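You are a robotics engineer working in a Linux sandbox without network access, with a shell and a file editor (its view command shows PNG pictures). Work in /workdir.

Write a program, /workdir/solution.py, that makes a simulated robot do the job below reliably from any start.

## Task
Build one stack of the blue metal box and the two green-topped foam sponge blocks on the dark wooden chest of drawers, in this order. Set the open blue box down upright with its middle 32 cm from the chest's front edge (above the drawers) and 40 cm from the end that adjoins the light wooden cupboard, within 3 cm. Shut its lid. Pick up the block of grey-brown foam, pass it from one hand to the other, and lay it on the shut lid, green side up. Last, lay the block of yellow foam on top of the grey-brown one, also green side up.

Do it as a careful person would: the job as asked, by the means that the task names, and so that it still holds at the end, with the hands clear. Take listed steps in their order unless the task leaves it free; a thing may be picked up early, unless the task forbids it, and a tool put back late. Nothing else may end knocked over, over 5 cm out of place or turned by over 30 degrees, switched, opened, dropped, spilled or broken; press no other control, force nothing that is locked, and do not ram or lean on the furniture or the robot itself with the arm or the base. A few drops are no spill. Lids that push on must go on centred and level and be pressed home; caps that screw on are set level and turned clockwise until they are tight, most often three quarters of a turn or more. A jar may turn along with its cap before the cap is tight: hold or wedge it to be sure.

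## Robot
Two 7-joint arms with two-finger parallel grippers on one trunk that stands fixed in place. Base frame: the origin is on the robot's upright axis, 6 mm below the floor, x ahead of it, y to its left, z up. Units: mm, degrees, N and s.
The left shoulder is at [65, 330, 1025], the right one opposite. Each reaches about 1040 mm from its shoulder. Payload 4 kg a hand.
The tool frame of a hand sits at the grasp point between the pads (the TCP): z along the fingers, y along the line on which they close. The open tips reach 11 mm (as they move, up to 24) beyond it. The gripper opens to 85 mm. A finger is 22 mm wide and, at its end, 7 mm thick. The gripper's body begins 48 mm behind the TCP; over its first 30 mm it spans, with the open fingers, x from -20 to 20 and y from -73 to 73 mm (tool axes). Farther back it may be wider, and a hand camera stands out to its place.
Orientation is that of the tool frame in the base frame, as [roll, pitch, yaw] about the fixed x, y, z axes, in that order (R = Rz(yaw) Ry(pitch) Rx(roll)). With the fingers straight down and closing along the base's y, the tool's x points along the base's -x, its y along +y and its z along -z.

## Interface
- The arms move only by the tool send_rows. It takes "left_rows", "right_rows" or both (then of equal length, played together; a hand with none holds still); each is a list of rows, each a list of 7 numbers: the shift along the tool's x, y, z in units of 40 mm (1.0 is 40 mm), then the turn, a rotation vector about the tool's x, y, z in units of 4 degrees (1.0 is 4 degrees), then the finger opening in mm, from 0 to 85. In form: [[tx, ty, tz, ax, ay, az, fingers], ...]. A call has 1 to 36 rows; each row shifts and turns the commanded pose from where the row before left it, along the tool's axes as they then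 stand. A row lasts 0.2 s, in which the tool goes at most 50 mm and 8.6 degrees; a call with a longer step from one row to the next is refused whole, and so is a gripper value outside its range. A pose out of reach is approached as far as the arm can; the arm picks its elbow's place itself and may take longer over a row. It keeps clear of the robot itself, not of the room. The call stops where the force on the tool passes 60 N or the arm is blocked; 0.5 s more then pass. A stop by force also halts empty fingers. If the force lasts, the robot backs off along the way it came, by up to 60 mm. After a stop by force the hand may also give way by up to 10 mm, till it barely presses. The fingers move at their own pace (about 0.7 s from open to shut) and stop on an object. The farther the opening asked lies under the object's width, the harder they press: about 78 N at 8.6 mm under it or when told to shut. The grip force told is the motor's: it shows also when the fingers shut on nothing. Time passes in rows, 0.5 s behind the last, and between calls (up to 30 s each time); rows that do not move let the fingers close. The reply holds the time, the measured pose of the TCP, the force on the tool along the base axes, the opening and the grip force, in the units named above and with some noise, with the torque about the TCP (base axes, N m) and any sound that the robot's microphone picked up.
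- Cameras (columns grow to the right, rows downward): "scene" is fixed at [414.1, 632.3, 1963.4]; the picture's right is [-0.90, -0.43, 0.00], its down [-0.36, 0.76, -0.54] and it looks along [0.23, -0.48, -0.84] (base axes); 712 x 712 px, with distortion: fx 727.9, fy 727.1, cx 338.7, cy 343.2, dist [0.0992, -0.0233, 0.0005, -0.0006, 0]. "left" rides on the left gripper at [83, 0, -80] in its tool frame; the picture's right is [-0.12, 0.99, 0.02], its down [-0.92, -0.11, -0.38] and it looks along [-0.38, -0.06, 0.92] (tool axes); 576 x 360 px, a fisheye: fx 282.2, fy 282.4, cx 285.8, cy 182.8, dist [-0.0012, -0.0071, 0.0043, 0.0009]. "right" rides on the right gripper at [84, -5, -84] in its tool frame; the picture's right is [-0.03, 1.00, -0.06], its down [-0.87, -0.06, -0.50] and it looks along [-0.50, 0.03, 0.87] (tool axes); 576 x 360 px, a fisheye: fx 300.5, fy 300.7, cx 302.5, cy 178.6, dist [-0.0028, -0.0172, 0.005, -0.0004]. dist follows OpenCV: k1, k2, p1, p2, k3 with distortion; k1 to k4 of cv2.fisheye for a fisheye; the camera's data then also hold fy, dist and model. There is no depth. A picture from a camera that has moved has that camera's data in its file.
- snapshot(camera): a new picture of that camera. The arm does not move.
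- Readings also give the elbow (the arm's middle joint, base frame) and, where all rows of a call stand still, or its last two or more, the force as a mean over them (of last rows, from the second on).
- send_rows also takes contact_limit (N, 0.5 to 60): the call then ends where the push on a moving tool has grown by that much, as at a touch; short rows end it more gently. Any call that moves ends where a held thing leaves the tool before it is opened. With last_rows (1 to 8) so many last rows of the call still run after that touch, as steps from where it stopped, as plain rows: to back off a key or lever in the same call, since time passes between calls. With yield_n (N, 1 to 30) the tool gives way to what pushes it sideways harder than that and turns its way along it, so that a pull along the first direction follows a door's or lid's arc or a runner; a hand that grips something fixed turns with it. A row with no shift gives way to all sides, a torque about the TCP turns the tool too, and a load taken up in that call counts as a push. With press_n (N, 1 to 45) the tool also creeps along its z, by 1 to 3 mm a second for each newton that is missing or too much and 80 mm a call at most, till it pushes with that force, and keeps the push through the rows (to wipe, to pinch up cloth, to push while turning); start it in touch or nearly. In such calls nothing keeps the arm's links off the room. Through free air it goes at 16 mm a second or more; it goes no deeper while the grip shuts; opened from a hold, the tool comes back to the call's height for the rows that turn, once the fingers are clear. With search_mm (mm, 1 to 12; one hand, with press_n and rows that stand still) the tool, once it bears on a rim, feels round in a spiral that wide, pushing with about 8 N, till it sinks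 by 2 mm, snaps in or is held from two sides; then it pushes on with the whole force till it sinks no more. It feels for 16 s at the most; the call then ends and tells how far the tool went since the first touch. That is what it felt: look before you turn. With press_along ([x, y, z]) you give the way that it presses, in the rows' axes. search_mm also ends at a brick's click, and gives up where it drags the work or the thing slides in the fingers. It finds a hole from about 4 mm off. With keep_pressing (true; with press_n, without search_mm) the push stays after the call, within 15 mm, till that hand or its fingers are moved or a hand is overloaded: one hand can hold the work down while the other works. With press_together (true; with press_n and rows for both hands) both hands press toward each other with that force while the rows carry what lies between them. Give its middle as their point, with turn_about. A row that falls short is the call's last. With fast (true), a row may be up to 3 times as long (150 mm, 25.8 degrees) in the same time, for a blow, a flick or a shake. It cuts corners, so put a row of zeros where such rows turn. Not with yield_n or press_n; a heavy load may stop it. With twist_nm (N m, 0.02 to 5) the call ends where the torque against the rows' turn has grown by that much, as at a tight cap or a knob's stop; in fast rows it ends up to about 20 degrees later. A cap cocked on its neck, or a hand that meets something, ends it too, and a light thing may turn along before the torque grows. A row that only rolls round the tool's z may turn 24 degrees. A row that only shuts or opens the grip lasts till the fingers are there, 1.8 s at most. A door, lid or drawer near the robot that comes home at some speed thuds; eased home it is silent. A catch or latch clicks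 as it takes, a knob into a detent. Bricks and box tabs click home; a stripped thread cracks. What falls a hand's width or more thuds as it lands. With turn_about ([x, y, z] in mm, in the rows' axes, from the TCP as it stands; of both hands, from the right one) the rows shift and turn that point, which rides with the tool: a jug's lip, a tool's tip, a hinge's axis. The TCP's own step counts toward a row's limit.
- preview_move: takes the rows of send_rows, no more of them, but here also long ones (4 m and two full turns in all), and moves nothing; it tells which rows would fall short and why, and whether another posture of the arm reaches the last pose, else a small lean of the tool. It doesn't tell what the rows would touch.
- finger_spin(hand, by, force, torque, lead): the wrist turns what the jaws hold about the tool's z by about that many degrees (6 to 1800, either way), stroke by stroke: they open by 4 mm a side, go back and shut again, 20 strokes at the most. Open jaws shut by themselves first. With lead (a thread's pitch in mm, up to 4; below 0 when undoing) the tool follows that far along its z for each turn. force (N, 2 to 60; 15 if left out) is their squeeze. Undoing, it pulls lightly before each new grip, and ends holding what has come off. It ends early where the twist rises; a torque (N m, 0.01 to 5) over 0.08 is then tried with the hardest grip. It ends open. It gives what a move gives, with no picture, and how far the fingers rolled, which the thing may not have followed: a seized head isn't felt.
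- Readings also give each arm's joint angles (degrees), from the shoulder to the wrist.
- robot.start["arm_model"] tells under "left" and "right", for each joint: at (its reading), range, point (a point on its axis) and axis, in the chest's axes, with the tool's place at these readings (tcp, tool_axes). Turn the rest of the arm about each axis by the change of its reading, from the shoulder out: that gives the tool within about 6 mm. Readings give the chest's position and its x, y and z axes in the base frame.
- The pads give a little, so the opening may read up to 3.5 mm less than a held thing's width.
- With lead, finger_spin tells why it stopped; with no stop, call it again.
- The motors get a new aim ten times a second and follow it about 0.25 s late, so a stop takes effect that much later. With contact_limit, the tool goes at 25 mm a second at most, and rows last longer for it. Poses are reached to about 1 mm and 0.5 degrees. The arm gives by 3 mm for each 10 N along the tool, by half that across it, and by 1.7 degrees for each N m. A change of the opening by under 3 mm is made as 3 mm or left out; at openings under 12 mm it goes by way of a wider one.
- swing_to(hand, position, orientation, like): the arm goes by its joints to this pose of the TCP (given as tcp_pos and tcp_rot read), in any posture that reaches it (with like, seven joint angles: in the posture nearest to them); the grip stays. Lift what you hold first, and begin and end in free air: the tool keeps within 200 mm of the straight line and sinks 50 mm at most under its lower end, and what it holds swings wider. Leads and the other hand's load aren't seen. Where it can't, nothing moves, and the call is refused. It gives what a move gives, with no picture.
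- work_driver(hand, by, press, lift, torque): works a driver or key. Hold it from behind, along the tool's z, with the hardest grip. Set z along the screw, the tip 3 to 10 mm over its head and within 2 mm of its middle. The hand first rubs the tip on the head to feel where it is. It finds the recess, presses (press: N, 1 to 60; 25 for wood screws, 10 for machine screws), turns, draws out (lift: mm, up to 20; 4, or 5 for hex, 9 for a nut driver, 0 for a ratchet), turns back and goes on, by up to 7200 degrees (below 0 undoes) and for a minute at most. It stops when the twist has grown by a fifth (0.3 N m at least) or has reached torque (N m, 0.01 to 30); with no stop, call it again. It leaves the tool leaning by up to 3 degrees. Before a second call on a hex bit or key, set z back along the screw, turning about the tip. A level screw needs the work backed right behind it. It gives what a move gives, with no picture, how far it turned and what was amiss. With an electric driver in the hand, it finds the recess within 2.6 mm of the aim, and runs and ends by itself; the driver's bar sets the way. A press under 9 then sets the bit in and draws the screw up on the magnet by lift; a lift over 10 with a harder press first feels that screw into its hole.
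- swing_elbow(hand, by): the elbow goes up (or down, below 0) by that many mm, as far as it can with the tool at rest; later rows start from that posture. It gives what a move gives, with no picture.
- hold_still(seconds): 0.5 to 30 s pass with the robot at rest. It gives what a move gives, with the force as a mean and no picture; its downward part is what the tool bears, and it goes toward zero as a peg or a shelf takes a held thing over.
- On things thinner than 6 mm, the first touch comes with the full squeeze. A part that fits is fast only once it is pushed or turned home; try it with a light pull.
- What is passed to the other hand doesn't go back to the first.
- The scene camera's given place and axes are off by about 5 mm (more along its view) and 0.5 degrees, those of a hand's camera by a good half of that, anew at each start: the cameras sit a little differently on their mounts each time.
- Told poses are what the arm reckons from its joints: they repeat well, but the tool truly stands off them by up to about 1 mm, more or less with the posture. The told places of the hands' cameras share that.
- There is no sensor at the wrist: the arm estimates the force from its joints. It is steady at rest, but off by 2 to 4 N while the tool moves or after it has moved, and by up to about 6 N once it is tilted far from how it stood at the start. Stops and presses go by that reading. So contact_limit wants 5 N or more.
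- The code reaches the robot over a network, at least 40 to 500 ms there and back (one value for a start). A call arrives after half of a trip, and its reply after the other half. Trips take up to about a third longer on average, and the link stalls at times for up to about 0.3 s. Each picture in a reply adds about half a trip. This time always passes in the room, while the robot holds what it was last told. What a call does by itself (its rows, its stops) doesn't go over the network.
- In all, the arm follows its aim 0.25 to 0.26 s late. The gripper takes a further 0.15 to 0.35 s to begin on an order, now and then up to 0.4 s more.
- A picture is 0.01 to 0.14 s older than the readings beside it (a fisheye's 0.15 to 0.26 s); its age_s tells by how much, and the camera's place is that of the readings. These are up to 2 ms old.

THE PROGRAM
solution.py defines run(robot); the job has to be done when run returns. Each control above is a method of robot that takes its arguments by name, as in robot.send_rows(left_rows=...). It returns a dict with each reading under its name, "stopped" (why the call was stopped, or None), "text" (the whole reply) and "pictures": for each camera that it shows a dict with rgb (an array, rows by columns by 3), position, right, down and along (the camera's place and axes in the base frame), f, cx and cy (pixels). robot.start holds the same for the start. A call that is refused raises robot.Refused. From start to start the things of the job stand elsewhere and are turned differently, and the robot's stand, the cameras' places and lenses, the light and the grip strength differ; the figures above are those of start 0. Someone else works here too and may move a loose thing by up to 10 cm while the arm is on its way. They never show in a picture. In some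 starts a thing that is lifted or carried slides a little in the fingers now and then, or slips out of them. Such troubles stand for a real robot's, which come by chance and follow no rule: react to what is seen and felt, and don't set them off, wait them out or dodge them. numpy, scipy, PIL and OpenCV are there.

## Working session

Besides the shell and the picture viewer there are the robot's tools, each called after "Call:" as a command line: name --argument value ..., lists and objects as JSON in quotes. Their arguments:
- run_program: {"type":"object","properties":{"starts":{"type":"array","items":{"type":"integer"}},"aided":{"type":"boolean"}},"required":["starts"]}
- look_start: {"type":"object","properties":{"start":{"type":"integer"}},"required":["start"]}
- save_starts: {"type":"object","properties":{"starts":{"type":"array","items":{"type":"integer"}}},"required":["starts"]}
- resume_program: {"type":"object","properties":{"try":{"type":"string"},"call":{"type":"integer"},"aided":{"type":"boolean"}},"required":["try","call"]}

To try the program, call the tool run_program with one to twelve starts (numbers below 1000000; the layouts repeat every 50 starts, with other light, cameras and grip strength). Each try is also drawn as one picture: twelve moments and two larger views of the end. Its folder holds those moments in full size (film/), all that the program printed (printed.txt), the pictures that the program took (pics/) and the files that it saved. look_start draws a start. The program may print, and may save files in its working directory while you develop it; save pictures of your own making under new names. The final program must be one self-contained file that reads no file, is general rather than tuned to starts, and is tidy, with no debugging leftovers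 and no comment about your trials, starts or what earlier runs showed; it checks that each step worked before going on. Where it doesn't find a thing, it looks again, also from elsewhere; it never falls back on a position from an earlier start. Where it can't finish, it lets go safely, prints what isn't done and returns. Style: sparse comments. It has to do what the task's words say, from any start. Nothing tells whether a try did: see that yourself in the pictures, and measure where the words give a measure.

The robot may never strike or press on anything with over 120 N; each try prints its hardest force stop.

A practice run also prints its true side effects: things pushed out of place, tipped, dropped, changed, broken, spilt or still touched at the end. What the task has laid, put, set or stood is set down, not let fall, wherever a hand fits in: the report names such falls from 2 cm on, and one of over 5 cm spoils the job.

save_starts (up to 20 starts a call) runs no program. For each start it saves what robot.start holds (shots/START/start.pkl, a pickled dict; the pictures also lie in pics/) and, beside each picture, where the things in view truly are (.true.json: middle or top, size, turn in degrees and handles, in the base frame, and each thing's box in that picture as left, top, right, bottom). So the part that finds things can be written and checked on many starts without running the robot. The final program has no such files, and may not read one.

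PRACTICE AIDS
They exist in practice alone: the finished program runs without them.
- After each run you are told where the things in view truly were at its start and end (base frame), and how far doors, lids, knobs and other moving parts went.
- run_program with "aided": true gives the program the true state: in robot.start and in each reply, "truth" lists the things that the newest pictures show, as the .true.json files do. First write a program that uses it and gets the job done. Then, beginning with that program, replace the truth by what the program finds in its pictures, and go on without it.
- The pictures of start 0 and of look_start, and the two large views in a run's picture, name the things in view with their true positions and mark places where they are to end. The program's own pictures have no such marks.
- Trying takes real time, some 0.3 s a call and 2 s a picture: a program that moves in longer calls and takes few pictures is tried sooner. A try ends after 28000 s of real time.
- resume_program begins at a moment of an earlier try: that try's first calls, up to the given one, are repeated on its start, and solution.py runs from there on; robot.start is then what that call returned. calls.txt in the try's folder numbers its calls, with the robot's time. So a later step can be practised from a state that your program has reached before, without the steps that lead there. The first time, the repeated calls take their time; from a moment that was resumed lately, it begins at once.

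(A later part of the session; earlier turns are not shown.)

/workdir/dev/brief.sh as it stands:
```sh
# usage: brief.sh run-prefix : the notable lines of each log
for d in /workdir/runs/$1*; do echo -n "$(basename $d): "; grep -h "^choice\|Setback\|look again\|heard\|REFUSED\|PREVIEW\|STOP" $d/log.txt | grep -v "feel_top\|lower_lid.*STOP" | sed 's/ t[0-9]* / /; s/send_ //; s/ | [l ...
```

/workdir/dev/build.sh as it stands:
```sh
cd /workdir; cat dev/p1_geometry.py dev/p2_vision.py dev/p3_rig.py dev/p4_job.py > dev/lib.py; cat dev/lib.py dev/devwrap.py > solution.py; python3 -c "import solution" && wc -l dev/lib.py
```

Call:
run_program --starts '[77,151,152,154,155,157,158,159,161,162]'

```text
start 77: the program ran to its end; ended at 258 s after 120 calls; force stops 0; side effects: none; picture: runs/021_start77/film.png
truly, at the start (base frame, mm): cash box middle [803.0, 69.0, 888.0], turned -96.0 degrees; packing chest top top [789.0, -250.0, 861.0], turned -95.0 degrees; cash box lid middle [932.0, 55.0, 996.0], turned to 105.0 degrees (shut 0.0, open 105.0); grimy old sponge middle [646.0, -132.0, 878.0]; sponge middle [588.0, 59.0, 878.0]
truly, at the end (base frame, mm): cash box middle [858.0, -178.0, 888.0], turned -95.0 degrees; packing chest top top [789.0, -250.0, 861.0], turned -95.0 degrees; cash box lid middle [855.0, -178.0, 937.0], turned to -0.0 degrees (shut 0.0, open 105.0); grimy old sponge middle [838.0, -182.0, 965.0]; sponge middle [829.0, -179.0, 996.0]
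truly, parts that move: cash box lid turns from 0 (shut) to 105 (open) degrees: 105 at the start, -0 to 105 on the way, -0 at the end; cash box lock turns from 0 (shut) to 90 (open) degrees: 0 at the start, 0 to 0 on the way, -0 at the end; desk fan vanes turns from 0 (shut) to 180 (open) degrees: 0 at the start, 0 to 0 on the way, 0 at the end; desk fan speed dial turns from 0 (shut) to 120 (open) degrees: 0 at the start, 0 to 0 on the way, 0 at the end; top left packing chest drawer slides from 0 (shut) to 413 (open) mm: 0 at the start, 0 to 0 on the way, 0 at the end; top right packing chest drawer slides from 0 (shut) to 413 (open) mm: 0 at the start, 0 to 0 on the way, 0 at the end; second left packing chest drawer slides from 0 (shut) to 413 (open) mm: -0 at the start, -0 to -0 on the way, -0 at the end
Done: the stack stands at its place.

start 151: the program ran to its end; ended at 291 s after 120 calls; force stops 0; side effects: none; picture: runs/021_start151/film.png
truly, at the start (base frame, mm): cash box middle [728.0, 169.0, 878.0], turned -74.0 degrees; packing chest top top [778.0, -143.0, 852.0], turned -87.0 degrees; cash box lid middle [854.0, 206.0, 987.0], turned to 105.0 degrees (shut 0.0, open 105.0); grimy old sponge middle [571.0, -235.0, 868.0]; sponge middle [597.0, -14.0, 868.0]; small brass cash box key middle [629.0, 140.0, 884.0], turned 16.0 degrees
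truly, at the end (base frame, mm): cash box middle [834.0, -61.0, 878.0], turned -88.0 degrees; packing chest top top [778.0, -143.0, 852.0], turned -87.0 degrees; cash box lid middle [832.0, -61.0, 927.0], turned to -0.0 degrees (shut 0.0, open 105.0); grimy old sponge middle [814.0, -58.0, 954.0]; sponge middle [808.0, -60.0, 985.0]
truly, parts that move: cash box lid turns from 0 (shut) to 105 (open) degrees: 105 at the start, -0 to 105 on the way, -0 at the end; cash box lock turns from 0 (shut) to 90 (open) degrees: -0 at the start, -0 to -0 on the way, -0 at the end; desk fan vanes turns from 0 (shut) to 180 (open) degrees: 0 at the start, 0 to 0 on the way, 0 at the end; desk fan speed dial turns from 0 (shut) to 120 (open) degrees: 0 at the start, 0 to 0 on the way, 0 at the end; top left packing chest drawer slides from 0 (shut) to 413 (open) mm: 0 at the start, 0 to 0 on the way, 0 at the end; top right packing chest drawer slides from 0 (shut) to 413 (open) mm: 0 at the start, 0 to 0 on the way, 0 at the end; second left packing chest drawer slides from 0 (shut) to 413 (open) mm: 0 at the start, 0 to 0 on the way, 0 at the end; second right packing chest drawer slides from 0 (shut) to 413 (open) mm: 0 at the start, 0 to 0 on the way, 0 at the end
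Done: the stack stands at its place.

start 152: the program ran to its end; ended at 236 s after 120 calls; force stops 0; side effects: none; picture: runs/021_start152/film.png
truly, at the start (base frame, mm): cash box middle [814.0, 117.0, 878.0], turned -83.0 degrees; packing chest top top [764.0, -210.0, 852.0], turned -96.0 degrees; cash box lid middle [944.0, 134.0, 987.0], turned to 105.0 degrees (shut 0.0, open 105.0); grimy old sponge middle [521.0, -355.0, 868.0]; sponge middle [613.0, 57.0, 868.0]
truly, at the end (base frame, mm): cash box middle [839.0, -132.0, 878.0], turned -96.0 degrees; packing chest top top [764.0, -210.0, 852.0], turned -96.0 degrees; cash box lid middle [837.0, -132.0, 927.0], turned to -0.0 degrees (shut 0.0, open 105.0); grimy old sponge middle [823.0, -126.0, 955.0]; sponge middle [821.0, -123.0, 987.0]; desk fan vanes middle [777.0, -515.0, 1126.0], turned to 0.0 degrees (shut 0.0, open 180.0)
truly, parts that move: cash box lid turns from 0 (shut) to 105 (open) degrees: 105 at the start, -0 to 105 on the way, -0 at the end; desk fan vanes turns from 0 (shut) to 180 (open) degrees: 0 at the start, 0 to 0 on the way, 0 at the end; cash box lock turns from 0 (shut) to 90 (open) degrees: -0 at the start, -0 to -0 on the way, -0 at the end; desk fan speed dial turns from 0 (shut) to 120 (open) degrees: 0 at the start, 0 to 0 on the way, 0 at the end; top left packing chest drawer slides from 0 (shut) to 413 (open) mm: 0 at the start, 0 to 0 on the way, 0 at the end; top right packing chest drawer slides from 0 (shut) to 413 (open) mm: 0 at the start, 0 to 0 on the way, 0 at the end; second left packing chest drawer slides from 0 (shut) to 413 (open) mm: 0 at the start, 0 to 0 on the way, 0 at the end; second right packing chest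 drawer slides from 0 (shut) to 413 (open) mm: 0 at the start, 0 to 0 on the way, 0 at the end
Done: the stack stands at its place.

start 154: the program ran to its end; ended at 307 s after 140 calls; force stops 0; side effects: none; picture: runs/021_start154/film.png
truly, at the start (base frame, mm): cash box middle [775.0, 66.0, 887.0], turned -90.0 degrees; packing chest top top [746.0, -215.0, 861.0], turned -95.0 degrees; cash box lid middle [905.0, 67.0, 994.0], turned to 105.0 degrees (shut 0.0, open 105.0); grimy old sponge middle [527.0, -177.0, 877.0]; sponge middle [599.0, 199.0, 877.0]
truly, at the end (base frame, mm): cash box middle [813.0, -140.0, 887.0], turned -94.0 degrees; packing chest top top [746.0, -215.0, 861.0], turned -95.0 degrees; cash box lid middle [811.0, -140.0, 936.0], turned to -0.0 degrees (shut 0.0, open 105.0); grimy old sponge middle [794.0, -139.0, 963.0]; sponge middle [787.0, -135.0, 995.0]; desk fan vanes middle [760.0, -517.0, 1143.0], turned to 0.0 degrees (shut 0.0, open 180.0)
truly, parts that move: cash box lid turns from 0 (shut) to 105 (open) degrees: 105 at the start, -0 to 105 on the way, -0 at the end; desk fan vanes turns from 0 (shut) to 180 (open) degrees: 0 at the start, 0 to 0 on the way, 0 at the end; cash box lock turns from 0 (shut) to 90 (open) degrees: 0 at the start, 0 to 0 on the way, -0 at the end; desk fan speed dial turns from 0 (shut) to 120 (open) degrees: 0 at the start, 0 to 0 on the way, 0 at the end; top left packing chest drawer slides from 0 (shut) to 413 (open) mm: -0 at the start, -0 to -0 on the way, -0 at the end; top right packing chest drawer slides from 0 (shut) to 413 (open) mm: 0 at the start, 0 to 0 on the way, 0 at the end; second left packing chest drawer slides from 0 (shut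) to 413 (open) mm: 0 at the start, 0 to 0 on the way, 0 at the end; second right packing chest drawer slides from 0 (shut) to 413 (open) mm: 0 at the start, 0 to 0 on the way, 0 at the end
Done: the stack stands at its place.

start 155: the program ran to its end; ended at 253 s after 120 calls; force stops 0; side effects: none; picture: runs/021_start155/film.png
truly, at the start (base frame, mm): cash box middle [839.0, 88.0, 879.0], turned -98.0 degrees; packing chest top top [801.0, -202.0, 853.0], turned -95.0 degrees; cash box lid middle [968.0, 70.0, 987.0], turned to 105.0 degrees (shut 0.0, open 105.0); grimy old sponge middle [585.0, -320.0, 869.0]; sponge middle [672.0, 3.0, 869.0]
truly, at the end (base frame, mm): cash box middle [866.0, -128.0, 879.0], turned -96.0 degrees; packing chest top top [801.0, -202.0, 853.0], turned -95.0 degrees; cash box lid middle [863.0, -128.0, 929.0], turned to -0.0 degrees (shut 0.0, open 105.0); grimy old sponge middle [841.0, -131.0, 957.0]; sponge middle [832.0, -124.0, 988.0]
truly, parts that move: cash box lid turns from 0 (shut) to 105 (open) degrees: 105 at the start, -0 to 105 on the way, -0 at the end; cash box lock turns from 0 (shut) to 90 (open) degrees: -0 at the start, -0 to -0 on the way, -0 at the end; desk fan vanes turns from 0 (shut) to 180 (open) degrees: 0 at the start, 0 to 0 on the way, 0 at the end; desk fan speed dial turns from 0 (shut) to 120 (open) degrees: 0 at the start, 0 to 0 on the way, 0 at the end; top left packing chest drawer slides from 0 (shut) to 413 (open) mm: 0 at the start, 0 to 0 on the way, 0 at the end; top right packing chest drawer slides from 0 (shut) to 413 (open) mm: 0 at the start, 0 to 0 on the way, 0 at the end; second right packing chest drawer slides from 0 (shut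) to 413 (open) mm: 0 at the start, 0 to 0 on the way, 0 at the end; second left packing chest drawer slides from 0 (shut) to 413 (open) mm: 0 at the start, 0 to 0 on the way, 0 at the end
Done: the stack stands at its place.

start 157: the program ran to its end; ended at 259 s after 120 calls; force stops 0; side effects: none; picture: runs/021_start157/film.png
truly, at the start (base frame, mm): cash box middle [784.0, 262.0, 891.0], turned -89.0 degrees; packing chest top top [792.0, -54.0, 865.0], turned -84.0 degrees; cash box lid middle [915.0, 264.0, 999.0], turned to 105.0 degrees (shut 0.0, open 105.0); grimy old sponge middle [640.0, -104.0, 881.0]; sponge middle [552.0, 257.0, 881.0]
truly, at the end (base frame, mm): cash box middle [845.0, 31.0, 891.0], turned -83.0 degrees; packing chest top top [792.0, -54.0, 865.0], turned -84.0 degrees; cash box lid middle [843.0, 31.0, 941.0], turned to -0.0 degrees (shut 0.0, open 105.0); grimy old sponge middle [826.0, 29.0, 969.0]; sponge middle [821.0, 31.0, 1000.0]
truly, parts that move: cash box lid turns from 0 (shut) to 105 (open) degrees: 105 at the start, -0 to 105 on the way, -0 at the end; cash box lock turns from 0 (shut) to 90 (open) degrees: -0 at the start, -0 to -0 on the way, -0 at the end; desk fan vanes turns from 0 (shut) to 180 (open) degrees: 0 at the start, 0 to 0 on the way, 0 at the end; desk fan speed dial turns from 0 (shut) to 120 (open) degrees: 0 at the start, 0 to 0 on the way, 0 at the end; top right packing chest drawer slides from 0 (shut) to 413 (open) mm: 0 at the start, 0 to 0 on the way, 0 at the end; second right packing chest drawer slides from 0 (shut) to 413 (open) mm: 0 at the start, 0 to 0 on the way, 0 at the end; top left packing chest drawer slides from 0 (shut) to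 413 (open) mm: 0 at the start, 0 to 0 on the way, 0 at the end; second left packing chest drawer slides from 0 (shut) to 413 (open) mm: 0 at the start, 0 to 0 on the way, 0 at the end
Done: the stack stands at its place.

start 158: the program ran to its end; ended at 263 s after 120 calls; force stops 0; side effects: none; picture: runs/021_start158/film.png
truly, at the start (base frame, mm): cash box middle [782.0, 49.0, 878.0], turned -90.0 degrees; packing chest top top [777.0, -256.0, 852.0], turned -96.0 degrees; cash box lid middle [913.0, 48.0, 986.0], turned to 105.0 degrees (shut 0.0, open 105.0); grimy old sponge middle [580.0, -524.0, 868.0]; sponge middle [616.0, 124.0, 868.0]
truly, at the end (base frame, mm): cash box middle [848.0, -186.0, 878.0], turned -96.0 degrees; packing chest top top [777.0, -256.0, 852.0], turned -96.0 degrees; cash box lid middle [846.0, -185.0, 927.0], turned to -0.0 degrees (shut 0.0, open 105.0); grimy old sponge middle [831.0, -181.0, 955.0]; sponge middle [824.0, -177.0, 986.0]
truly, parts that move: cash box lid turns from 0 (shut) to 105 (open) degrees: 105 at the start, -0 to 105 on the way, -0 at the end; cash box lock turns from 0 (shut) to 90 (open) degrees: -0 at the start, -0 to -0 on the way, -0 at the end; desk fan vanes turns from 0 (shut) to 180 (open) degrees: 0 at the start, 0 to 0 on the way, 0 at the end; desk fan speed dial turns from 0 (shut) to 120 (open) degrees: 0 at the start, 0 to 0 on the way, 0 at the end; top right packing chest drawer slides from 0 (shut) to 413 (open) mm: 0 at the start, 0 to 0 on the way, 0 at the end; second right packing chest drawer slides from 0 (shut) to 413 (open) mm: 0 at the start, 0 to 0 on the way, 0 at the end; top left packing chest drawer slides from 0 (shut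) to 413 (open) mm: 0 at the start, 0 to 0 on the way, 0 at the end; second left packing chest drawer slides from 0 (shut) to 413 (open) mm: 0 at the start, 0 to 0 on the way, 0 at the end
Done: the stack stands at its place.

start 159: the program ran to its end; ended at 301 s after 120 calls; force stops 0; side effects: none; picture: runs/021_start159/film.png
truly, at the start (base frame, mm): cash box middle [777.0, 215.0, 882.0], turned -91.0 degrees; packing chest top top [789.0, -81.0, 855.0], turned -91.0 degrees; cash box lid middle [907.0, 213.0, 990.0], turned to 105.0 degrees (shut 0.0, open 105.0); grimy old sponge middle [590.0, -271.0, 871.0]; sponge middle [598.0, 348.0, 871.0]
truly, at the end (base frame, mm): cash box middle [855.0, -3.0, 882.0], turned -91.0 degrees; packing chest top top [789.0, -81.0, 855.0], turned -91.0 degrees; cash box lid middle [852.0, -3.0, 932.0], turned to -0.0 degrees (shut 0.0, open 105.0); grimy old sponge middle [833.0, 1.0, 960.0]; sponge middle [823.0, -4.0, 991.0]; desk fan vanes middle [824.0, -383.0, 1135.0], turned to 0.0 degrees (shut 0.0, open 180.0)
truly, parts that move: cash box lid turns from 0 (shut) to 105 (open) degrees: 105 at the start, -0 to 105 on the way, -0 at the end; desk fan vanes turns from 0 (shut) to 180 (open) degrees: 0 at the start, 0 to 0 on the way, 0 at the end; cash box lock turns from 0 (shut) to 90 (open) degrees: -0 at the start, -0 to -0 on the way, -0 at the end; desk fan speed dial turns from 0 (shut) to 120 (open) degrees: 0 at the start, 0 to 0 on the way, 0 at the end; top right packing chest drawer slides from 0 (shut) to 413 (open) mm: 0 at the start, 0 to 0 on the way, 0 at the end; second right packing chest drawer slides from 0 (shut) to 413 (open) mm: 0 at the start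, 0 to 0 on the way, 0 at the end; top left packing chest drawer slides from 0 (shut) to 413 (open) mm: 0 at the start, 0 to 0 on the way, 0 at the end; second left packing chest drawer slides from 0 (shut) to 413 (open) mm: 0 at the start, 0 to 0 on the way, 0 at the end
Done: the stack stands at its place.

start 161: the program ran to its end; ended at 255 s after 120 calls; force stops 0; side effects: none; picture: runs/021_start161/film.png
truly, at the start (base frame, mm): cash box middle [818.0, 156.0, 880.0], turned -88.0 degrees; packing chest top top [775.0, -145.0, 854.0], turned -93.0 degrees; cash box lid middle [947.0, 160.0, 987.0], turned to 105.0 degrees (shut 0.0, open 105.0); grimy old sponge middle [560.0, -109.0, 870.0]; sponge middle [603.0, 60.0, 870.0]
truly, at the end (base frame, mm): cash box middle [847.0, -67.0, 880.0], turned -94.0 degrees; packing chest top top [775.0, -145.0, 854.0], turned -93.0 degrees; cash box lid middle [845.0, -67.0, 929.0], turned to -0.0 degrees (shut 0.0, open 105.0); grimy old sponge middle [833.0, -54.0, 957.0]; sponge middle [831.0, -54.0, 989.0]; desk fan vanes middle [795.0, -446.0, 1140.0], turned to 0.0 degrees (shut 0.0, open 180.0)
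truly, parts that move: cash box lid turns from 0 (shut) to 105 (open) degrees: 105 at the start, -0 to 105 on the way, -0 at the end; desk fan vanes turns from 0 (shut) to 180 (open) degrees: 0 at the start, 0 to 0 on the way, 0 at the end; cash box lock turns from 0 (shut) to 90 (open) degrees: 0 at the start, 0 to 0 on the way, -0 at the end; desk fan speed dial turns from 0 (shut) to 120 (open) degrees: 0 at the start, 0 to 0 on the way, 0 at the end; top left packing chest drawer slides from 0 (shut) to 413 (open) mm: 0 at the start, 0 to 0 on the way, 0 at the end; second left packing chest drawer slides from 0 (shut) to 413 (open) mm: 0 at the start, 0 to 0 on the way, 0 at the end; top right packing chest drawer slides from 0 (shut) to 413 (open) mm: 0 at the start, 0 to 0 on the way, 0 at the end; second right packing chest drawer slides from 0 (shut) to 413 (open) mm: 0 at the start, 0 to 0 on the way, 0 at the end
Done: the stack stands at its place.

start 162: the program ran to its end; ended at 309 s after 143 calls; force stops 0; side effects: none; picture: runs/021_start162/film.png
truly, at the start (base frame, mm): cash box middle [760.0, 85.0, 877.0], turned -107.0 degrees; packing chest top top [783.0, -223.0, 850.0], turned -94.0 degrees; cash box lid middle [883.0, 49.0, 983.0], turned to 105.0 degrees (shut 0.0, open 105.0); grimy old sponge middle [661.0, -91.0, 866.0]; sponge middle [564.0, 14.0, 866.0]; small brass cash box key middle [664.0, 114.0, 883.0], turned -17.0 degrees
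truly, at the end (base frame, mm): cash box middle [850.0, -147.0, 877.0], turned -94.0 degrees; packing chest top top [783.0, -223.0, 850.0], turned -94.0 degrees; cash box lid middle [848.0, -147.0, 927.0], turned to -0.0 degrees (shut 0.0, open 105.0); grimy old sponge middle [832.0, -150.0, 955.0]; sponge middle [823.0, -150.0, 986.0]
truly, parts that move: cash box lid turns from 0 (shut) to 105 (open) degrees: 105 at the start, -0 to 105 on the way, -0 at the end; cash box lock turns from 0 (shut) to 90 (open) degrees: -0 at the start, -0 to -0 on the way, -0 at the end; desk fan vanes turns from 0 (shut) to 180 (open) degrees: 0 at the start, 0 to 0 on the way, 0 at the end; desk fan speed dial turns from 0 (shut) to 120 (open) degrees: 0 at the start, 0 to 0 on the way, 0 at the end; top left packing chest drawer slides from 0 (shut) to 413 (open) mm: 0 at the start, 0 to 0 on the way, 0 at the end; top right packing chest drawer slides from 0 (shut) to 413 (open) mm: 0 at the start, 0 to 0 on the way, 0 at the end; second left packing chest drawer slides from 0 (shut) to 413 (open) mm: 0 at the start, 0 to 0 on the way, 0 at the end
Done: the stack stands at its place.
```

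```bash
cd /workdir; cp dev/lib.py dev/good_021.py; sh dev/brief.sh 021; grep -h "STOP" runs/0{14,15,17,18,19,21}_start*/log.txt | sed 's/.*send_ \([a-z_]*\)<.*STOP \(.\{90\}\).*/\1 \2/; s/row [0-9]*/row N/; s/(\(left\|right\) hand)//' | sort | uniq -c | sort -rn | head; grep -h "carry<" runs/0{14,15,17,18,19,21}_start*/log.txt | grep -o "w[0-9.]* g[0-9.]*" | awk '{w=substr($1,2);g=substr($2,2); if(w>mw)mw=w; if(NR==1||g<mg)mg=g; if(g>xg)xg=g} END{print NR, mw, mg, xg}'; grep -n "t1[0-9][0-9]\|t[5-9][0-9] " runs/010_start3/log.txt | grep place_box | cut -c1-400 | head -12
```

```text
021_start151: [58] click;grey right t-20 -169>92;yellow right 60>4; min fits: 0.00 0.44  / 0.99
021_start152: [58] click;grey right t-20 94>85;yellow left -41>-2; min fits: 0.00 0.46  / 0.90
021_start154: [58] click;grey right t-20 167>85;yellow none;yellow left -60>-5;yellow right -4>0; min fits: 0.43 0.44  / 0.98
021_start155: [58] click;grey right t-20 113>85;yellow left -53>-4; min fits: 0.43 0.45  / 0.99
021_start157: [58] click;grey right t-20 67>96;yellow left 28>8; min fits: 0.00 0.43  / 0.93
021_start158: [58] click;grey right t-20 67>84;yellow left -12>-9; min fits: 0.00 0.00  / 0.96
021_start159: [58] click;grey right t-20 41>89;yellow left 7>2; min fits: 0.00 0.47  / 1.00
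021_start161: [58] click;grey right t-20 142>87;yellow left 14>-0; min fits: 0.00 0.47  / 0.99
021_start162: [81] click;grey right t-20 75>86;yellow right 80>-9; min fits: 0.00 0.39  / 0.98
021_start77: [58] click;grey left -28>-95;yellow right 69>-5; min fits: 0.00 0.00  / 0.94
     47 feel_top stopped in row N : the force on the tool changed by as much as was asked; the
     25 lower_lid stopped in row N : the force on the tool changed by as much as was asked; the
     17 lower_lid stopped in row N : the force on the tool changed by as much as was asked; the 
     15 call stopped in row N : the force on the tool changed by as much as was asked; the
      5 call stopped in row N : the force on the tool changed by as much as was asked; the 
      2 lower_lid stopped in row N : the force on the tool changed by as much as was asked; the c
      2 call stopped in row N : the arm was blocked; the commanded pose is now the measured
      1 set_down stopped in row N : the force on the tool changed by as much as was asked; the 
      1 call stopped in row N : the force on the tool changed by as much as was asked; the c
133 44.9 3.8 7.6
19:[17] swing approach<place_box t52  | r [ 656.9  136.3 1159.4] F[ 0 -1  2] w44.6 g0.0 q[ 49  38   2  49  29  58 -53]
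20:[19] send_ approach<place_box t55  | l [785.  390.2 974.2] F[1 2 1] w44.6 g0.1 q[-12  36  -6  87 -18  13  17] | r [783.2 152.1 976.3] F[0 0 1] w44.6 g0.0 q[ 42  59   3  40  28  44 -53]
24:[23] send_ place_box<work t59  | l [814.5 392.5 952.9] F[0 2 1] w44.6 g0.0 q[-11  41  -5  82 -18  12  17] | r [812.8 153.2 950.5] F[-1  0  0] w44.6 g0.0 q[ 40  65   2  31  26  46 -50]
25:[24] send_ place_box<work t62  | l [824.4 392.6 909.2] F[0 2 1] w44.6 g0.1 q[-12  46  -8  82 -18   8  18] | r [822.6 153.5 910.4] F[1 0 1] w44.6 g0.0 q[ 40  69   3  30  26  43 -51]
26:[25] send_ fingers<place_box t64  | l [824.1 395.  908.9] F[0 3 0] w2.6 g33.8 q[-12  46  -8  82 -18   8  18] | r [822.5 153.6 910.5] F[ 0 -1  1] w2.6 g33.2 q[ 40  69   3  30  26  43 -51]
27:[26] send_ place_box<work t66  | l [824.5 394.5 929.9] F[ 0  4 -6] w2.6 g33.8 q[-11  44  -6  81 -17  11  17] | r [822.8 153.2 930. ] F[ 2 -2 -5] w2.6 g33.8 q[ 39  68   2  27  26  46 -49]
28:[27] send_ place_box<work t70  | l [917.  166.8 934.2] F[-2  7  2] w2.6 g33.5 q[ 24  60  27  50 -18  30 -17] | r [923.2 -77.5 911.6] F[ 2 -3 -5] w2.6 g33.6 q[ 13  65 -13  39  23  33 -24]
29:[28] send_ place_box<work t72  | l [917.8 166.1 933.5] F[-6  7 15] w2.6 g33.3 q[ 24  59  27  52 -18  27 -17] | r [924.7 -78.6 910.5] F[-2 -3 -1] w2.6 g33.7 q[ 13  65 -12  41  23  31 -25]
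30:[29] send_ fingers<place_box t75  | l [916.3 164.5 909.5] F[1 2 0] w43.9 g0.0 q[ 24  61  26  51 -18  27 -17] | r [924.9 -74.5 911.1] F[-1  0  1] w43.9 g0.1 q[ 14  65 -12  40  23  31 -25]
72:[63] send_ fingers<place_box t160  | l [ 418.5  218.8 1258.6] F[0 0 0] w43.9 g0.1 q[ 46 -18  -2 103  44  67 -63] | r [ 482.6 -215.8 1257.6] F[0 0 0] w44.6 g0.0 q[ 24 -18  -1 107  24  39 -29]
73:[64] swing approach<place_box t163  | l [ 658.5  129.3 1160. ] F[1 1 0] w43.9 g0.1 q[ 31  18   1  80  36  49 -63]
74:[65] swing approach<place_box t165  | r [ 687.8 -107.9 1160.2] F[ 0 -1  1] w44.6 g0.0 q[18 19 -2 80  0 36 -8]
```

```bash
cd /workdir/dev && python3 - <<'EOF'
for f in ('p1_geometry.py','p2_vision.py','p3_rig.py'):
    s=open(f).read().strip('\n')+'\n\n\n'; open(f,'w').write(s)
s=open('p4_job.py').read().strip('\n')+'\n'; open('p4_job.py','w').write(s)
EOF
sh build.sh; python3 -m pyflakes lib.py 2>&1 | head; python3 -m pycodestyle --max-line-length=120 lib.py 2>&1 | head; awk 'length>120' lib.py | wc -l; python3 - <<'EOF'
import ast,re
s=open('/workdir/dev/lib.py').read()
t=ast.parse(s)
names=[n.name for n in ast.walk(t) if isinstance(n,(ast.FunctionDef,ast.ClassDef))]
names+=[a.asname or a.name for n in ast.walk(t) if isinstance(n,(ast.Import,ast.ImportFrom)) for a in n.names]
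names+=[x.id for n in t.body if isinstance(n,ast.Assign) for tg in n.targets for x in ast.walk(tg) if isinstance(x,ast.Name)]
print('unused:',[n for n in names if len(re.findall(r'\b'+n+r'\b',s))<2])
EOF
grep -n "#" lib.py
```

```text
1288 dev/lib.py
python3.13: No module named pyflakes
python3.13: No module named pycodestyle
0
unused: ['run', '__matmul__']
29:# ---------------------------------------------------------------- geometry
205:# ---------------------------------------------------------------- seeing
272:        # The outer walls mirror the wood, so they are only a little bluer than their surroundings.
378:        # Past upright, the lid's own weight holds it at its stop.
488:# ---------------------------------------------------------------- the arms
690:# ---------------------------------------------------------------- the job
762:    # -------- getting about
799:    # -------- looking
913:    # -------- the box
936:        # A box that only one hand reaches is first slid toward its place.
1012:        # Past upright the push has a level share that would shift the box, so it is eased there.
1058:    # -------- the sponges
1232:        # The sponge lies a little in front of the lid's wire handle, so that it can't rock on it.
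1250:    # -------- the whole
```

Call:
run_program --starts '[731413,48214,905366,270017,5319,612420,88822,350024,777726,123428,999929,464630]'

```text
start 731413: the program ran to its end; ended at 388 s after 179 calls; force stops 0; side effects: none; picture: runs/022_start731413/film.png
truly, at the start (base frame, mm): cash box middle [840.0, 50.0, 910.0], turned -107.0 degrees; packing chest top top [779.0, -247.0, 884.0], turned -95.0 degrees; cash box lid middle [965.0, 12.0, 1019.0], turned to 105.0 degrees (shut 0.0, open 105.0); grimy old sponge middle [555.0, -423.0, 900.0]; sponge middle [588.0, 172.0, 900.0]
truly, at the end (base frame, mm): cash box middle [846.0, -165.0, 910.0], turned -95.0 degrees; packing chest top top [779.0, -247.0, 884.0], turned -95.0 degrees; cash box lid middle [844.0, -164.0, 961.0], turned to -0.0 degrees (shut 0.0, open 105.0); grimy old sponge middle [825.0, -167.0, 988.0]; sponge middle [818.0, -165.0, 1020.0]
truly, parts that move: cash box lid turns from 0 (shut) to 105 (open) degrees: 105 at the start, -0 to 105 on the way, -0 at the end; cash box lock turns from 0 (shut) to 90 (open) degrees: 0 at the start, 0 to 0 on the way, -0 at the end; desk fan vanes turns from 0 (shut) to 180 (open) degrees: 0 at the start, 0 to 0 on the way, 0 at the end; desk fan speed dial turns from 0 (shut) to 120 (open) degrees: 0 at the start, 0 to 0 on the way, 0 at the end; top left packing chest drawer slides from 0 (shut) to 420 (open) mm: 0 at the start, 0 to 0 on the way, 0 at the end; top right packing chest drawer slides from 0 (shut) to 420 (open) mm: 0 at the start, 0 to 0 on the way, 0 at the end; second left packing chest drawer slides from 0 (shut) to 420 (open) mm: 0 at the start, 0 to 0 on the way, 0 at the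 end; second right packing chest drawer slides from 0 (shut) to 420 (open) mm: 0 at the start, 0 to 0 on the way, 0 at the end
Setback: the grey sponge isn't where it was
Setback: the right hand doesn't hold the sponge
Setback: the grey sponge isn't where it was
Setback: the right hand doesn't hold the sponge
Done: the stack stands at its place.

start 48214: the program ran to its end; ended at 253 s after 120 calls; force stops 0; side effects: none; picture: runs/022_start48214/film.png
truly, at the start (base frame, mm): cash box middle [772.0, 273.0, 877.0], turned -74.0 degrees; packing chest top top [742.0, -28.0, 850.0], turned -93.0 degrees; cash box lid middle [898.0, 310.0, 986.0], turned to 105.0 degrees (shut 0.0, open 105.0); grimy old sponge middle [522.0, -304.0, 867.0]; sponge middle [606.0, 207.0, 867.0]
truly, at the end (base frame, mm): cash box middle [814.0, 51.0, 877.0], turned -92.0 degrees; packing chest top top [742.0, -28.0, 850.0], turned -93.0 degrees; cash box lid middle [811.0, 51.0, 927.0], turned to -0.0 degrees (shut 0.0, open 105.0); grimy old sponge middle [792.0, 58.0, 955.0]; sponge middle [790.0, 62.0, 987.0]; desk fan vanes middle [768.0, -331.0, 1127.0], turned to 0.0 degrees (shut 0.0, open 180.0)
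truly, parts that move: cash box lid turns from 0 (shut) to 105 (open) degrees: 105 at the start, -0 to 105 on the way, -0 at the end; desk fan vanes turns from 0 (shut) to 180 (open) degrees: 0 at the start, 0 to 0 on the way, 0 at the end; cash box lock turns from 0 (shut) to 90 (open) degrees: -0 at the start, -0 to -0 on the way, -0 at the end; desk fan speed dial turns from 0 (shut) to 120 (open) degrees: 0 at the start, 0 to 0 on the way, 0 at the end; top left packing chest drawer slides from 0 (shut) to 413 (open) mm: 0 at the start, 0 to 0 on the way, 0 at the end; second left packing chest drawer slides from 0 (shut) to 413 (open) mm: 0 at the start, 0 to 0 on the way, 0 at the end; top right packing chest drawer slides from 0 (shut) to 413 (open) mm: 0 at the start, 0 to 0 on the way, 0 at the end; second right packing chest drawer slides from 0 (shut) to 413 (open) mm: 0 at the start, 0 to 0 on the way, 0 at the end
Done: the stack stands at its place.

start 905366: the program ran to its end; ended at 277 s after 122 calls; force stops 0; side effects: none; picture: runs/022_start905366/film.png
truly, at the start (base frame, mm): cash box middle [759.0, 229.0, 887.0], turned -80.0 degrees; packing chest top top [771.0, -85.0, 861.0], turned -87.0 degrees; cash box lid middle [889.0, 252.0, 997.0], turned to 105.0 degrees (shut 0.0, open 105.0); grimy old sponge middle [576.0, -249.0, 877.0]; sponge middle [582.0, 309.0, 877.0]
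truly, at the end (base frame, mm): cash box middle [831.0, 1.0, 887.0], turned -87.0 degrees; packing chest top top [771.0, -85.0, 861.0], turned -87.0 degrees; cash box lid middle [828.0, 0.0, 937.0], turned to -0.0 degrees (shut 0.0, open 105.0); grimy old sponge middle [811.0, 0.0, 965.0]; sponge middle [803.0, 0.0, 996.0]
truly, parts that move: cash box lid turns from 0 (shut) to 105 (open) degrees: 105 at the start, -0 to 105 on the way, -0 at the end; desk fan vanes turns from 0 (shut) to 180 (open) degrees: 0 at the start, 0 to 0 on the way, 0 at the end; cash box lock turns from 0 (shut) to 90 (open) degrees: -0 at the start, -0 to -0 on the way, -0 at the end; desk fan speed dial turns from 0 (shut) to 120 (open) degrees: 0 at the start, 0 to 0 on the way, 0 at the end; top left packing chest drawer slides from 0 (shut) to 413 (open) mm: 0 at the start, 0 to 0 on the way, 0 at the end; top right packing chest drawer slides from 0 (shut) to 413 (open) mm: 0 at the start, 0 to 0 on the way, 0 at the end; second right packing chest drawer slides from 0 (shut) to 413 (open) mm: 0 at the start, 0 to 0 on the way, 0 at the end; second left packing chest drawer slides from 0 (shut) to 413 (open) mm: -0 at the start, -0 to -0 on the way, -0 at the end
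Done: the stack stands at its place.

start 270017: the program ran to its end; ended at 242 s after 120 calls; force stops 0; side effects: none; picture: runs/022_start270017/film.png
truly, at the start (base frame, mm): cash box middle [756.0, 97.0, 879.0], turned -83.0 degrees; packing chest top top [758.0, -226.0, 853.0], turned -92.0 degrees; cash box lid middle [881.0, 113.0, 985.0], turned to 105.0 degrees (shut 0.0, open 105.0); grimy old sponge middle [631.0, -281.0, 869.0]; sponge middle [597.0, -59.0, 869.0]
truly, at the end (base frame, mm): cash box middle [826.0, -156.0, 880.0], turned -92.0 degrees; packing chest top top [758.0, -226.0, 853.0], turned -92.0 degrees; cash box lid middle [823.0, -156.0, 928.0], turned to -0.0 degrees (shut 0.0, open 105.0); grimy old sponge middle [806.0, -156.0, 956.0]; sponge middle [803.0, -159.0, 987.0]
truly, parts that move: cash box lid turns from 0 (shut) to 105 (open) degrees: 105 at the start, -0 to 105 on the way, -0 at the end; cash box lock turns from 0 (shut) to 90 (open) degrees: -0 at the start, -0 to -0 on the way, -0 at the end; desk fan vanes turns from 0 (shut) to 180 (open) degrees: 0 at the start, 0 to 0 on the way, 0 at the end; desk fan speed dial turns from 0 (shut) to 120 (open) degrees: 0 at the start, 0 to 0 on the way, 0 at the end; top left packing chest drawer slides from 0 (shut) to 406 (open) mm: 0 at the start, 0 to 0 on the way, 0 at the end; top right packing chest drawer slides from 0 (shut) to 406 (open) mm: 0 at the start, 0 to 0 on the way, 0 at the end; second left packing chest drawer slides from 0 (shut) to 406 (open) mm: 0 at the start, 0 to 0 on the way, 0 at the end; second right packing chest drawer slides from 0 (shut) to 406 (open) mm: 0 at the start, 0 to 0 on the way, 0 at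 the end
Done: the stack stands at its place.

start 5319: the program ran to its end; ended at 262 s after 120 calls; force stops 0; side effects: none; picture: runs/022_start5319/film.png
truly, at the start (base frame, mm): cash box middle [712.0, 257.0, 879.0], turned -97.0 degrees; packing chest top top [764.0, -58.0, 853.0], turned -84.0 degrees; cash box lid middle [838.0, 242.0, 984.0], turned to 105.0 degrees (shut 0.0, open 105.0); grimy old sponge middle [631.0, -322.0, 869.0]; sponge middle [510.0, 289.0, 869.0]; measuring jug middle [527.0, 681.0, 924.0], turned 48.0 degrees
truly, at the end (base frame, mm): cash box middle [825.0, 20.0, 879.0], turned -83.0 degrees; packing chest top top [764.0, -58.0, 853.0], turned -84.0 degrees; cash box lid middle [823.0, 20.0, 927.0], turned to -0.0 degrees (shut 0.0, open 105.0); grimy old sponge middle [807.0, 22.0, 955.0]; sponge middle [811.0, 23.0, 987.0]
truly, parts that move: cash box lid turns from 0 (shut) to 105 (open) degrees: 105 at the start, -0 to 105 on the way, -0 at the end; desk fan vanes turns from 0 (shut) to 180 (open) degrees: 0 at the start, 0 to 0 on the way, 0 at the end; cash box lock turns from 0 (shut) to 90 (open) degrees: 0 at the start, 0 to 0 on the way, -0 at the end; desk fan speed dial turns from 0 (shut) to 120 (open) degrees: 0 at the start, 0 to 0 on the way, 0 at the end; top left packing chest drawer slides from 0 (shut) to 405 (open) mm: 0 at the start, 0 to 0 on the way, 0 at the end; top right packing chest drawer slides from 0 (shut) to 405 (open) mm: 0 at the start, 0 to 0 on the way, 0 at the end; second right packing chest drawer slides from 0 (shut) to 405 (open) mm: 0 at the start, 0 to 0 on the way, 0 at the end; second left packing chest drawer slides from 0 (shut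) to 405 (open) mm: 0 at the start, 0 to 0 on the way, 0 at the end
Done: the stack stands at its place.

start 612420: the program ran to its end; ended at 250 s after 120 calls; force stops 0; side effects: none; picture: runs/022_start612420/film.png
truly, at the start (base frame, mm): cash box middle [766.0, 167.0, 874.0], turned -89.0 degrees; packing chest top top [775.0, -170.0, 849.0], turned -88.0 degrees; cash box lid middle [892.0, 169.0, 980.0], turned to 105.0 degrees (shut 0.0, open 105.0); grimy old sponge middle [638.0, -415.0, 865.0]; sponge middle [546.0, 23.0, 865.0]
truly, at the end (base frame, mm): cash box middle [841.0, -103.0, 874.0], turned -89.0 degrees; packing chest top top [775.0, -170.0, 849.0], turned -88.0 degrees; cash box lid middle [839.0, -103.0, 923.0], turned to -0.0 degrees (shut 0.0, open 105.0); grimy old sponge middle [823.0, -109.0, 950.0]; sponge middle [822.0, -110.0, 982.0]; desk fan vanes middle [822.0, -465.0, 1122.0], turned to 0.0 degrees (shut 0.0, open 180.0)
truly, parts that move: cash box lid turns from 0 (shut) to 105 (open) degrees: 105 at the start, -0 to 105 on the way, -0 at the end; cash box lock turns from 0 (shut) to 90 (open) degrees: -0 at the start, -0 to -0 on the way, -0 at the end; desk fan vanes turns from 0 (shut) to 180 (open) degrees: 0 at the start, 0 to 0 on the way, 0 at the end; desk fan speed dial turns from 0 (shut) to 120 (open) degrees: 0 at the start, 0 to 0 on the way, 0 at the end; top right packing chest drawer slides from 0 (shut) to 405 (open) mm: 0 at the start, 0 to 0 on the way, 0 at the end; top left packing chest drawer slides from 0 (shut) to 405 (open) mm: 0 at the start, 0 to 0 on the way, 0 at the end; second right packing chest drawer slides from 0 (shut) to 405 (open) mm: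 0 at the start, 0 to 0 on the way, 0 at the end; second left packing chest drawer slides from 0 (shut) to 405 (open) mm: 0 at the start, 0 to 0 on the way, 0 at the end
Done: the stack stands at its place.

start 88822: the program ran to its end; ended at 347 s after 190 calls; force stops 0; side effects: none; picture: runs/022_start88822/film.png
truly, at the start (base frame, mm): cash box middle [737.0, 158.0, 906.0], turned -72.0 degrees; packing chest top top [783.0, -130.0, 879.0], turned -89.0 degrees; cash box lid middle [862.0, 199.0, 1014.0], turned to 105.0 degrees (shut 0.0, open 105.0); grimy old sponge middle [567.0, -468.0, 895.0]; sponge middle [569.0, 88.0, 895.0]; small brass cash box key middle [639.0, 127.0, 912.0], turned 18.0 degrees
truly, at the end (base frame, mm): cash box middle [841.0, -41.0, 906.0], turned -89.0 degrees; packing chest top top [783.0, -130.0, 879.0], turned -89.0 degrees; cash box lid middle [838.0, -41.0, 956.0], turned to -0.0 degrees (shut 0.0, open 105.0); grimy old sponge middle [567.0, -468.0, 895.0]; sponge middle [569.0, 88.0, 895.0]
truly, parts that move: cash box lid turns from 0 (shut) to 105 (open) degrees: 105 at the start, -0 to 105 on the way, -0 at the end; cash box lock turns from 0 (shut) to 90 (open) degrees: -0 at the start, -0 to -0 on the way, -0 at the end; desk fan vanes turns from 0 (shut) to 180 (open) degrees: 0 at the start, 0 to 0 on the way, 0 at the end; desk fan speed dial turns from 0 (shut) to 120 (open) degrees: 0 at the start, 0 to 0 on the way, 0 at the end; top left packing chest drawer slides from 0 (shut) to 421 (open) mm: 0 at the start, 0 to 0 on the way, 0 at the end; top right packing chest drawer slides from 0 (shut) to 421 (open) mm: 0 at the start, 0 to 0 on the way, 0 at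 the end; second right packing chest drawer slides from 0 (shut) to 421 (open) mm: 0 at the start, 0 to 0 on the way, 0 at the end
Setback: the grey sponge isn't where it was
Setback: the grey sponge isn't where it was
Setback: the grey sponge isn't where it was
Setback: the grey sponge isn't where it was
Setback: the right hand doesn't hold the sponge
Setback: the grey sponge isn't where it was
Setback: the grey sponge isn't where it was
Setback: the grey sponge isn't where it was
Setback: the right hand doesn't hold the sponge
Not done: the grey-brown sponge isn't passed over and laid on the lid; the yellow sponge isn't laid on the grey-brown one.

start 350024: the program ran to its end; ended at 267 s after 121 calls; force stops 0; side effects: none; picture: runs/022_start350024/film.png
truly, at the start (base frame, mm): cash box middle [776.0, 234.0, 886.0], turned -91.0 degrees; packing chest top top [824.0, -65.0, 860.0], turned -83.0 degrees; cash box lid middle [907.0, 232.0, 995.0], turned to 105.0 degrees (shut 0.0, open 105.0); grimy old sponge middle [680.0, -36.0, 877.0]; sponge middle [569.0, 137.0, 877.0]
truly, at the end (base frame, mm): cash box middle [878.0, 25.0, 886.0], turned -83.0 degrees; packing chest top top [824.0, -65.0, 860.0], turned -83.0 degrees; cash box lid middle [875.0, 24.0, 936.0], turned to -0.0 degrees (shut 0.0, open 105.0); grimy old sponge middle [864.0, 23.0, 964.0]; sponge middle [860.0, 27.0, 996.0]
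truly, parts that move: cash box lid turns from 0 (shut) to 105 (open) degrees: 105 at the start, -0 to 105 on the way, -0 at the end; cash box lock turns from 0 (shut) to 90 (open) degrees: -0 at the start, -0 to -0 on the way, -0 at the end; desk fan vanes turns from 0 (shut) to 180 (open) degrees: 0 at the start, 0 to 0 on the way, 0 at the end; desk fan speed dial turns from 0 (shut) to 120 (open) degrees: 0 at the start, 0 to 0 on the way, 0 at the end; top left packing chest drawer slides from 0 (shut) to 413 (open) mm: 0 at the start, 0 to 0 on the way, 0 at the end; top right packing chest drawer slides from 0 (shut) to 413 (open) mm: 0 at the start, 0 to 0 on the way, 0 at the end; second left packing chest drawer slides from 0 (shut) to 413 (open) mm: 0 at the start, 0 to 0 on the way, 0 at the end; second right packing chest drawer slides from 0 (shut) to 413 (open) mm: 0 at the start, 0 to 0 on the way, 0 at the end
Done: the stack stands at its place.

start 777726: the program ran to its end; ended at 235 s after 121 calls; force stops 0; side effects: none; picture: runs/022_start777726/film.png
truly, at the start (base frame, mm): cash box middle [818.0, 143.0, 876.0], turned -83.0 degrees; packing chest top top [831.0, -169.0, 850.0], turned -89.0 degrees; cash box lid middle [945.0, 158.0, 983.0], turned to 105.0 degrees (shut 0.0, open 105.0); grimy old sponge middle [647.0, -365.0, 866.0]; sponge middle [640.0, -33.0, 866.0]
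truly, at the end (base frame, mm): cash box middle [896.0, -96.0, 876.0], turned -91.0 degrees; packing chest top top [831.0, -169.0, 850.0], turned -89.0 degrees; cash box lid middle [894.0, -96.0, 925.0], turned to -0.0 degrees (shut 0.0, open 105.0); grimy old sponge middle [875.0, -94.0, 952.0]; sponge middle [879.0, -94.0, 985.0]
truly, parts that move: cash box lid turns from 0 (shut) to 105 (open) degrees: 105 at the start, -0 to 105 on the way, -0 at the end; cash box lock turns from 0 (shut) to 90 (open) degrees: -0 at the start, -0 to -0 on the way, -0 at the end; desk fan vanes turns from 0 (shut) to 180 (open) degrees: 0 at the start, 0 to 0 on the way, 0 at the end; desk fan speed dial turns from 0 (shut) to 120 (open) degrees: 0 at the start, 0 to 0 on the way, 0 at the end; top left packing chest drawer slides from 0 (shut) to 405 (open) mm: 0 at the start, 0 to 0 on the way, 0 at the end; top right packing chest drawer slides from 0 (shut) to 405 (open) mm: 0 at the start, 0 to 0 on the way, 0 at the end; second left packing chest drawer slides from 0 (shut) to 405 (open) mm: 0 at the start, 0 to 0 on the way, 0 at the end; second right packing chest drawer slides from 0 (shut) to 405 (open) mm: 0 at the start, 0 to 0 on the way, 0 at the end
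Done: the stack stands at its place.

start 123428: the program ran to its end; ended at 287 s after 120 calls; force stops 0; side effects: none; picture: runs/022_start123428/film.png
truly, at the start (base frame, mm): cash box middle [783.0, 206.0, 880.0], turned -78.0 degrees; packing chest top top [809.0, -93.0, 853.0], turned -84.0 degrees; cash box lid middle [906.0, 232.0, 984.0], turned to 105.0 degrees (shut 0.0, open 105.0); grimy old sponge middle [601.0, -277.0, 869.0]; sponge middle [604.0, 91.0, 869.0]
truly, at the end (base frame, mm): cash box middle [868.0, -15.0, 880.0], turned -85.0 degrees; packing chest top top [809.0, -93.0, 853.0], turned -84.0 degrees; cash box lid middle [866.0, -15.0, 929.0], turned to -0.0 degrees (shut 0.0, open 105.0); grimy old sponge middle [849.0, -17.0, 956.0]; sponge middle [858.0, -21.0, 989.0]
truly, parts that move: cash box lid turns from 0 (shut) to 105 (open) degrees: 105 at the start, -0 to 105 on the way, -0 at the end; cash box lock turns from 0 (shut) to 90 (open) degrees: -0 at the start, -0 to -0 on the way, -0 at the end; desk fan vanes turns from 0 (shut) to 180 (open) degrees: -0 at the start, -0 to -0 on the way, -0 at the end; desk fan speed dial turns from 0 (shut) to 120 (open) degrees: 0 at the start, 0 to 0 on the way, 0 at the end; top left packing chest drawer slides from 0 (shut) to 406 (open) mm: 0 at the start, 0 to 0 on the way, 0 at the end; top right packing chest drawer slides from 0 (shut) to 406 (open) mm: 0 at the start, 0 to 0 on the way, 0 at the end; second right packing chest drawer slides from 0 (shut) to 406 (open) mm: 0 at the start, 0 to 0 on the way, 0 at the end; second left packing chest drawer slides from 0 (shut) to 406 (open) mm: 0 at the start, 0 to 0 on the way, 0 at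 the end
Done: the stack stands at its place.

start 999929: the program ran to its end; ended at 239 s after 120 calls; force stops 0; side effects: none; picture: runs/022_start999929/film.png
truly, at the start (base frame, mm): cash box middle [782.0, 121.0, 888.0], turned -91.0 degrees; packing chest top top [779.0, -173.0, 862.0], turned -94.0 degrees; cash box lid middle [912.0, 119.0, 996.0], turned to 105.0 degrees (shut 0.0, open 105.0); grimy old sponge middle [573.0, -101.0, 879.0]; sponge middle [608.0, 57.0, 879.0]
truly, at the end (base frame, mm): cash box middle [848.0, -98.0, 888.0], turned -94.0 degrees; packing chest top top [779.0, -173.0, 862.0], turned -94.0 degrees; cash box lid middle [846.0, -98.0, 938.0], turned to -0.0 degrees (shut 0.0, open 105.0); grimy old sponge middle [831.0, -96.0, 965.0]; sponge middle [814.0, -102.0, 996.0]; desk fan vanes middle [806.0, -480.0, 1126.0], turned to 0.0 degrees (shut 0.0, open 180.0)
truly, parts that move: cash box lid turns from 0 (shut) to 105 (open) degrees: 105 at the start, -0 to 105 on the way, -0 at the end; cash box lock turns from 0 (shut) to 90 (open) degrees: -0 at the start, -0 to -0 on the way, -0 at the end; desk fan vanes turns from 0 (shut) to 180 (open) degrees: 0 at the start, 0 to 0 on the way, 0 at the end; desk fan speed dial turns from 0 (shut) to 120 (open) degrees: 0 at the start, 0 to 0 on the way, 0 at the end; top left packing chest drawer slides from 0 (shut) to 413 (open) mm: 0 at the start, 0 to 0 on the way, 0 at the end; top right packing chest drawer slides from 0 (shut) to 413 (open) mm: 0 at the start, 0 to 0 on the way, 0 at the end; second left packing chest drawer slides from 0 (shut) to 413 (open) mm: 0 at the start, 0 to 0 on the way, 0 at the end
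Done: the stack stands at its place.

start 464630: the program ran to its end; ended at 270 s after 120 calls; force stops 0; side effects: none; picture: runs/022_start464630/film.png
truly, at the start (base frame, mm): cash box middle [819.0, 73.0, 909.0], turned -93.0 degrees; packing chest top top [787.0, -239.0, 883.0], turned -91.0 degrees; cash box lid middle [953.0, 66.0, 1020.0], turned to 105.0 degrees (shut 0.0, open 105.0); grimy old sponge middle [653.0, -168.0, 899.0]; sponge middle [648.0, -15.0, 899.0]
truly, at the end (base frame, mm): cash box middle [848.0, -155.0, 909.0], turned -91.0 degrees; packing chest top top [787.0, -239.0, 883.0], turned -91.0 degrees; cash box lid middle [845.0, -155.0, 959.0], turned to -0.0 degrees (shut 0.0, open 105.0); grimy old sponge middle [831.0, -158.0, 987.0]; sponge middle [824.0, -158.0, 1019.0]
truly, parts that move: cash box lid turns from 0 (shut) to 105 (open) degrees: 105 at the start, -0 to 105 on the way, -0 at the end; cash box lock turns from 0 (shut) to 90 (open) degrees: -0 at the start, -0 to -0 on the way, -0 at the end; desk fan vanes turns from 0 (shut) to 180 (open) degrees: 0 at the start, 0 to 0 on the way, 0 at the end; desk fan speed dial turns from 0 (shut) to 120 (open) degrees: 0 at the start, 0 to 0 on the way, 0 at the end; top right packing chest drawer slides from 0 (shut) to 420 (open) mm: 0 at the start, 0 to 0 on the way, 0 at the end; top left packing chest drawer slides from 0 (shut) to 420 (open) mm: 0 at the start, 0 to 0 on the way, 0 at the end; second left packing chest drawer slides from 0 (shut) to 420 (open) mm: 0 at the start, 0 to 0 on the way, 0 at the end
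Done: the stack stands at its place.
```

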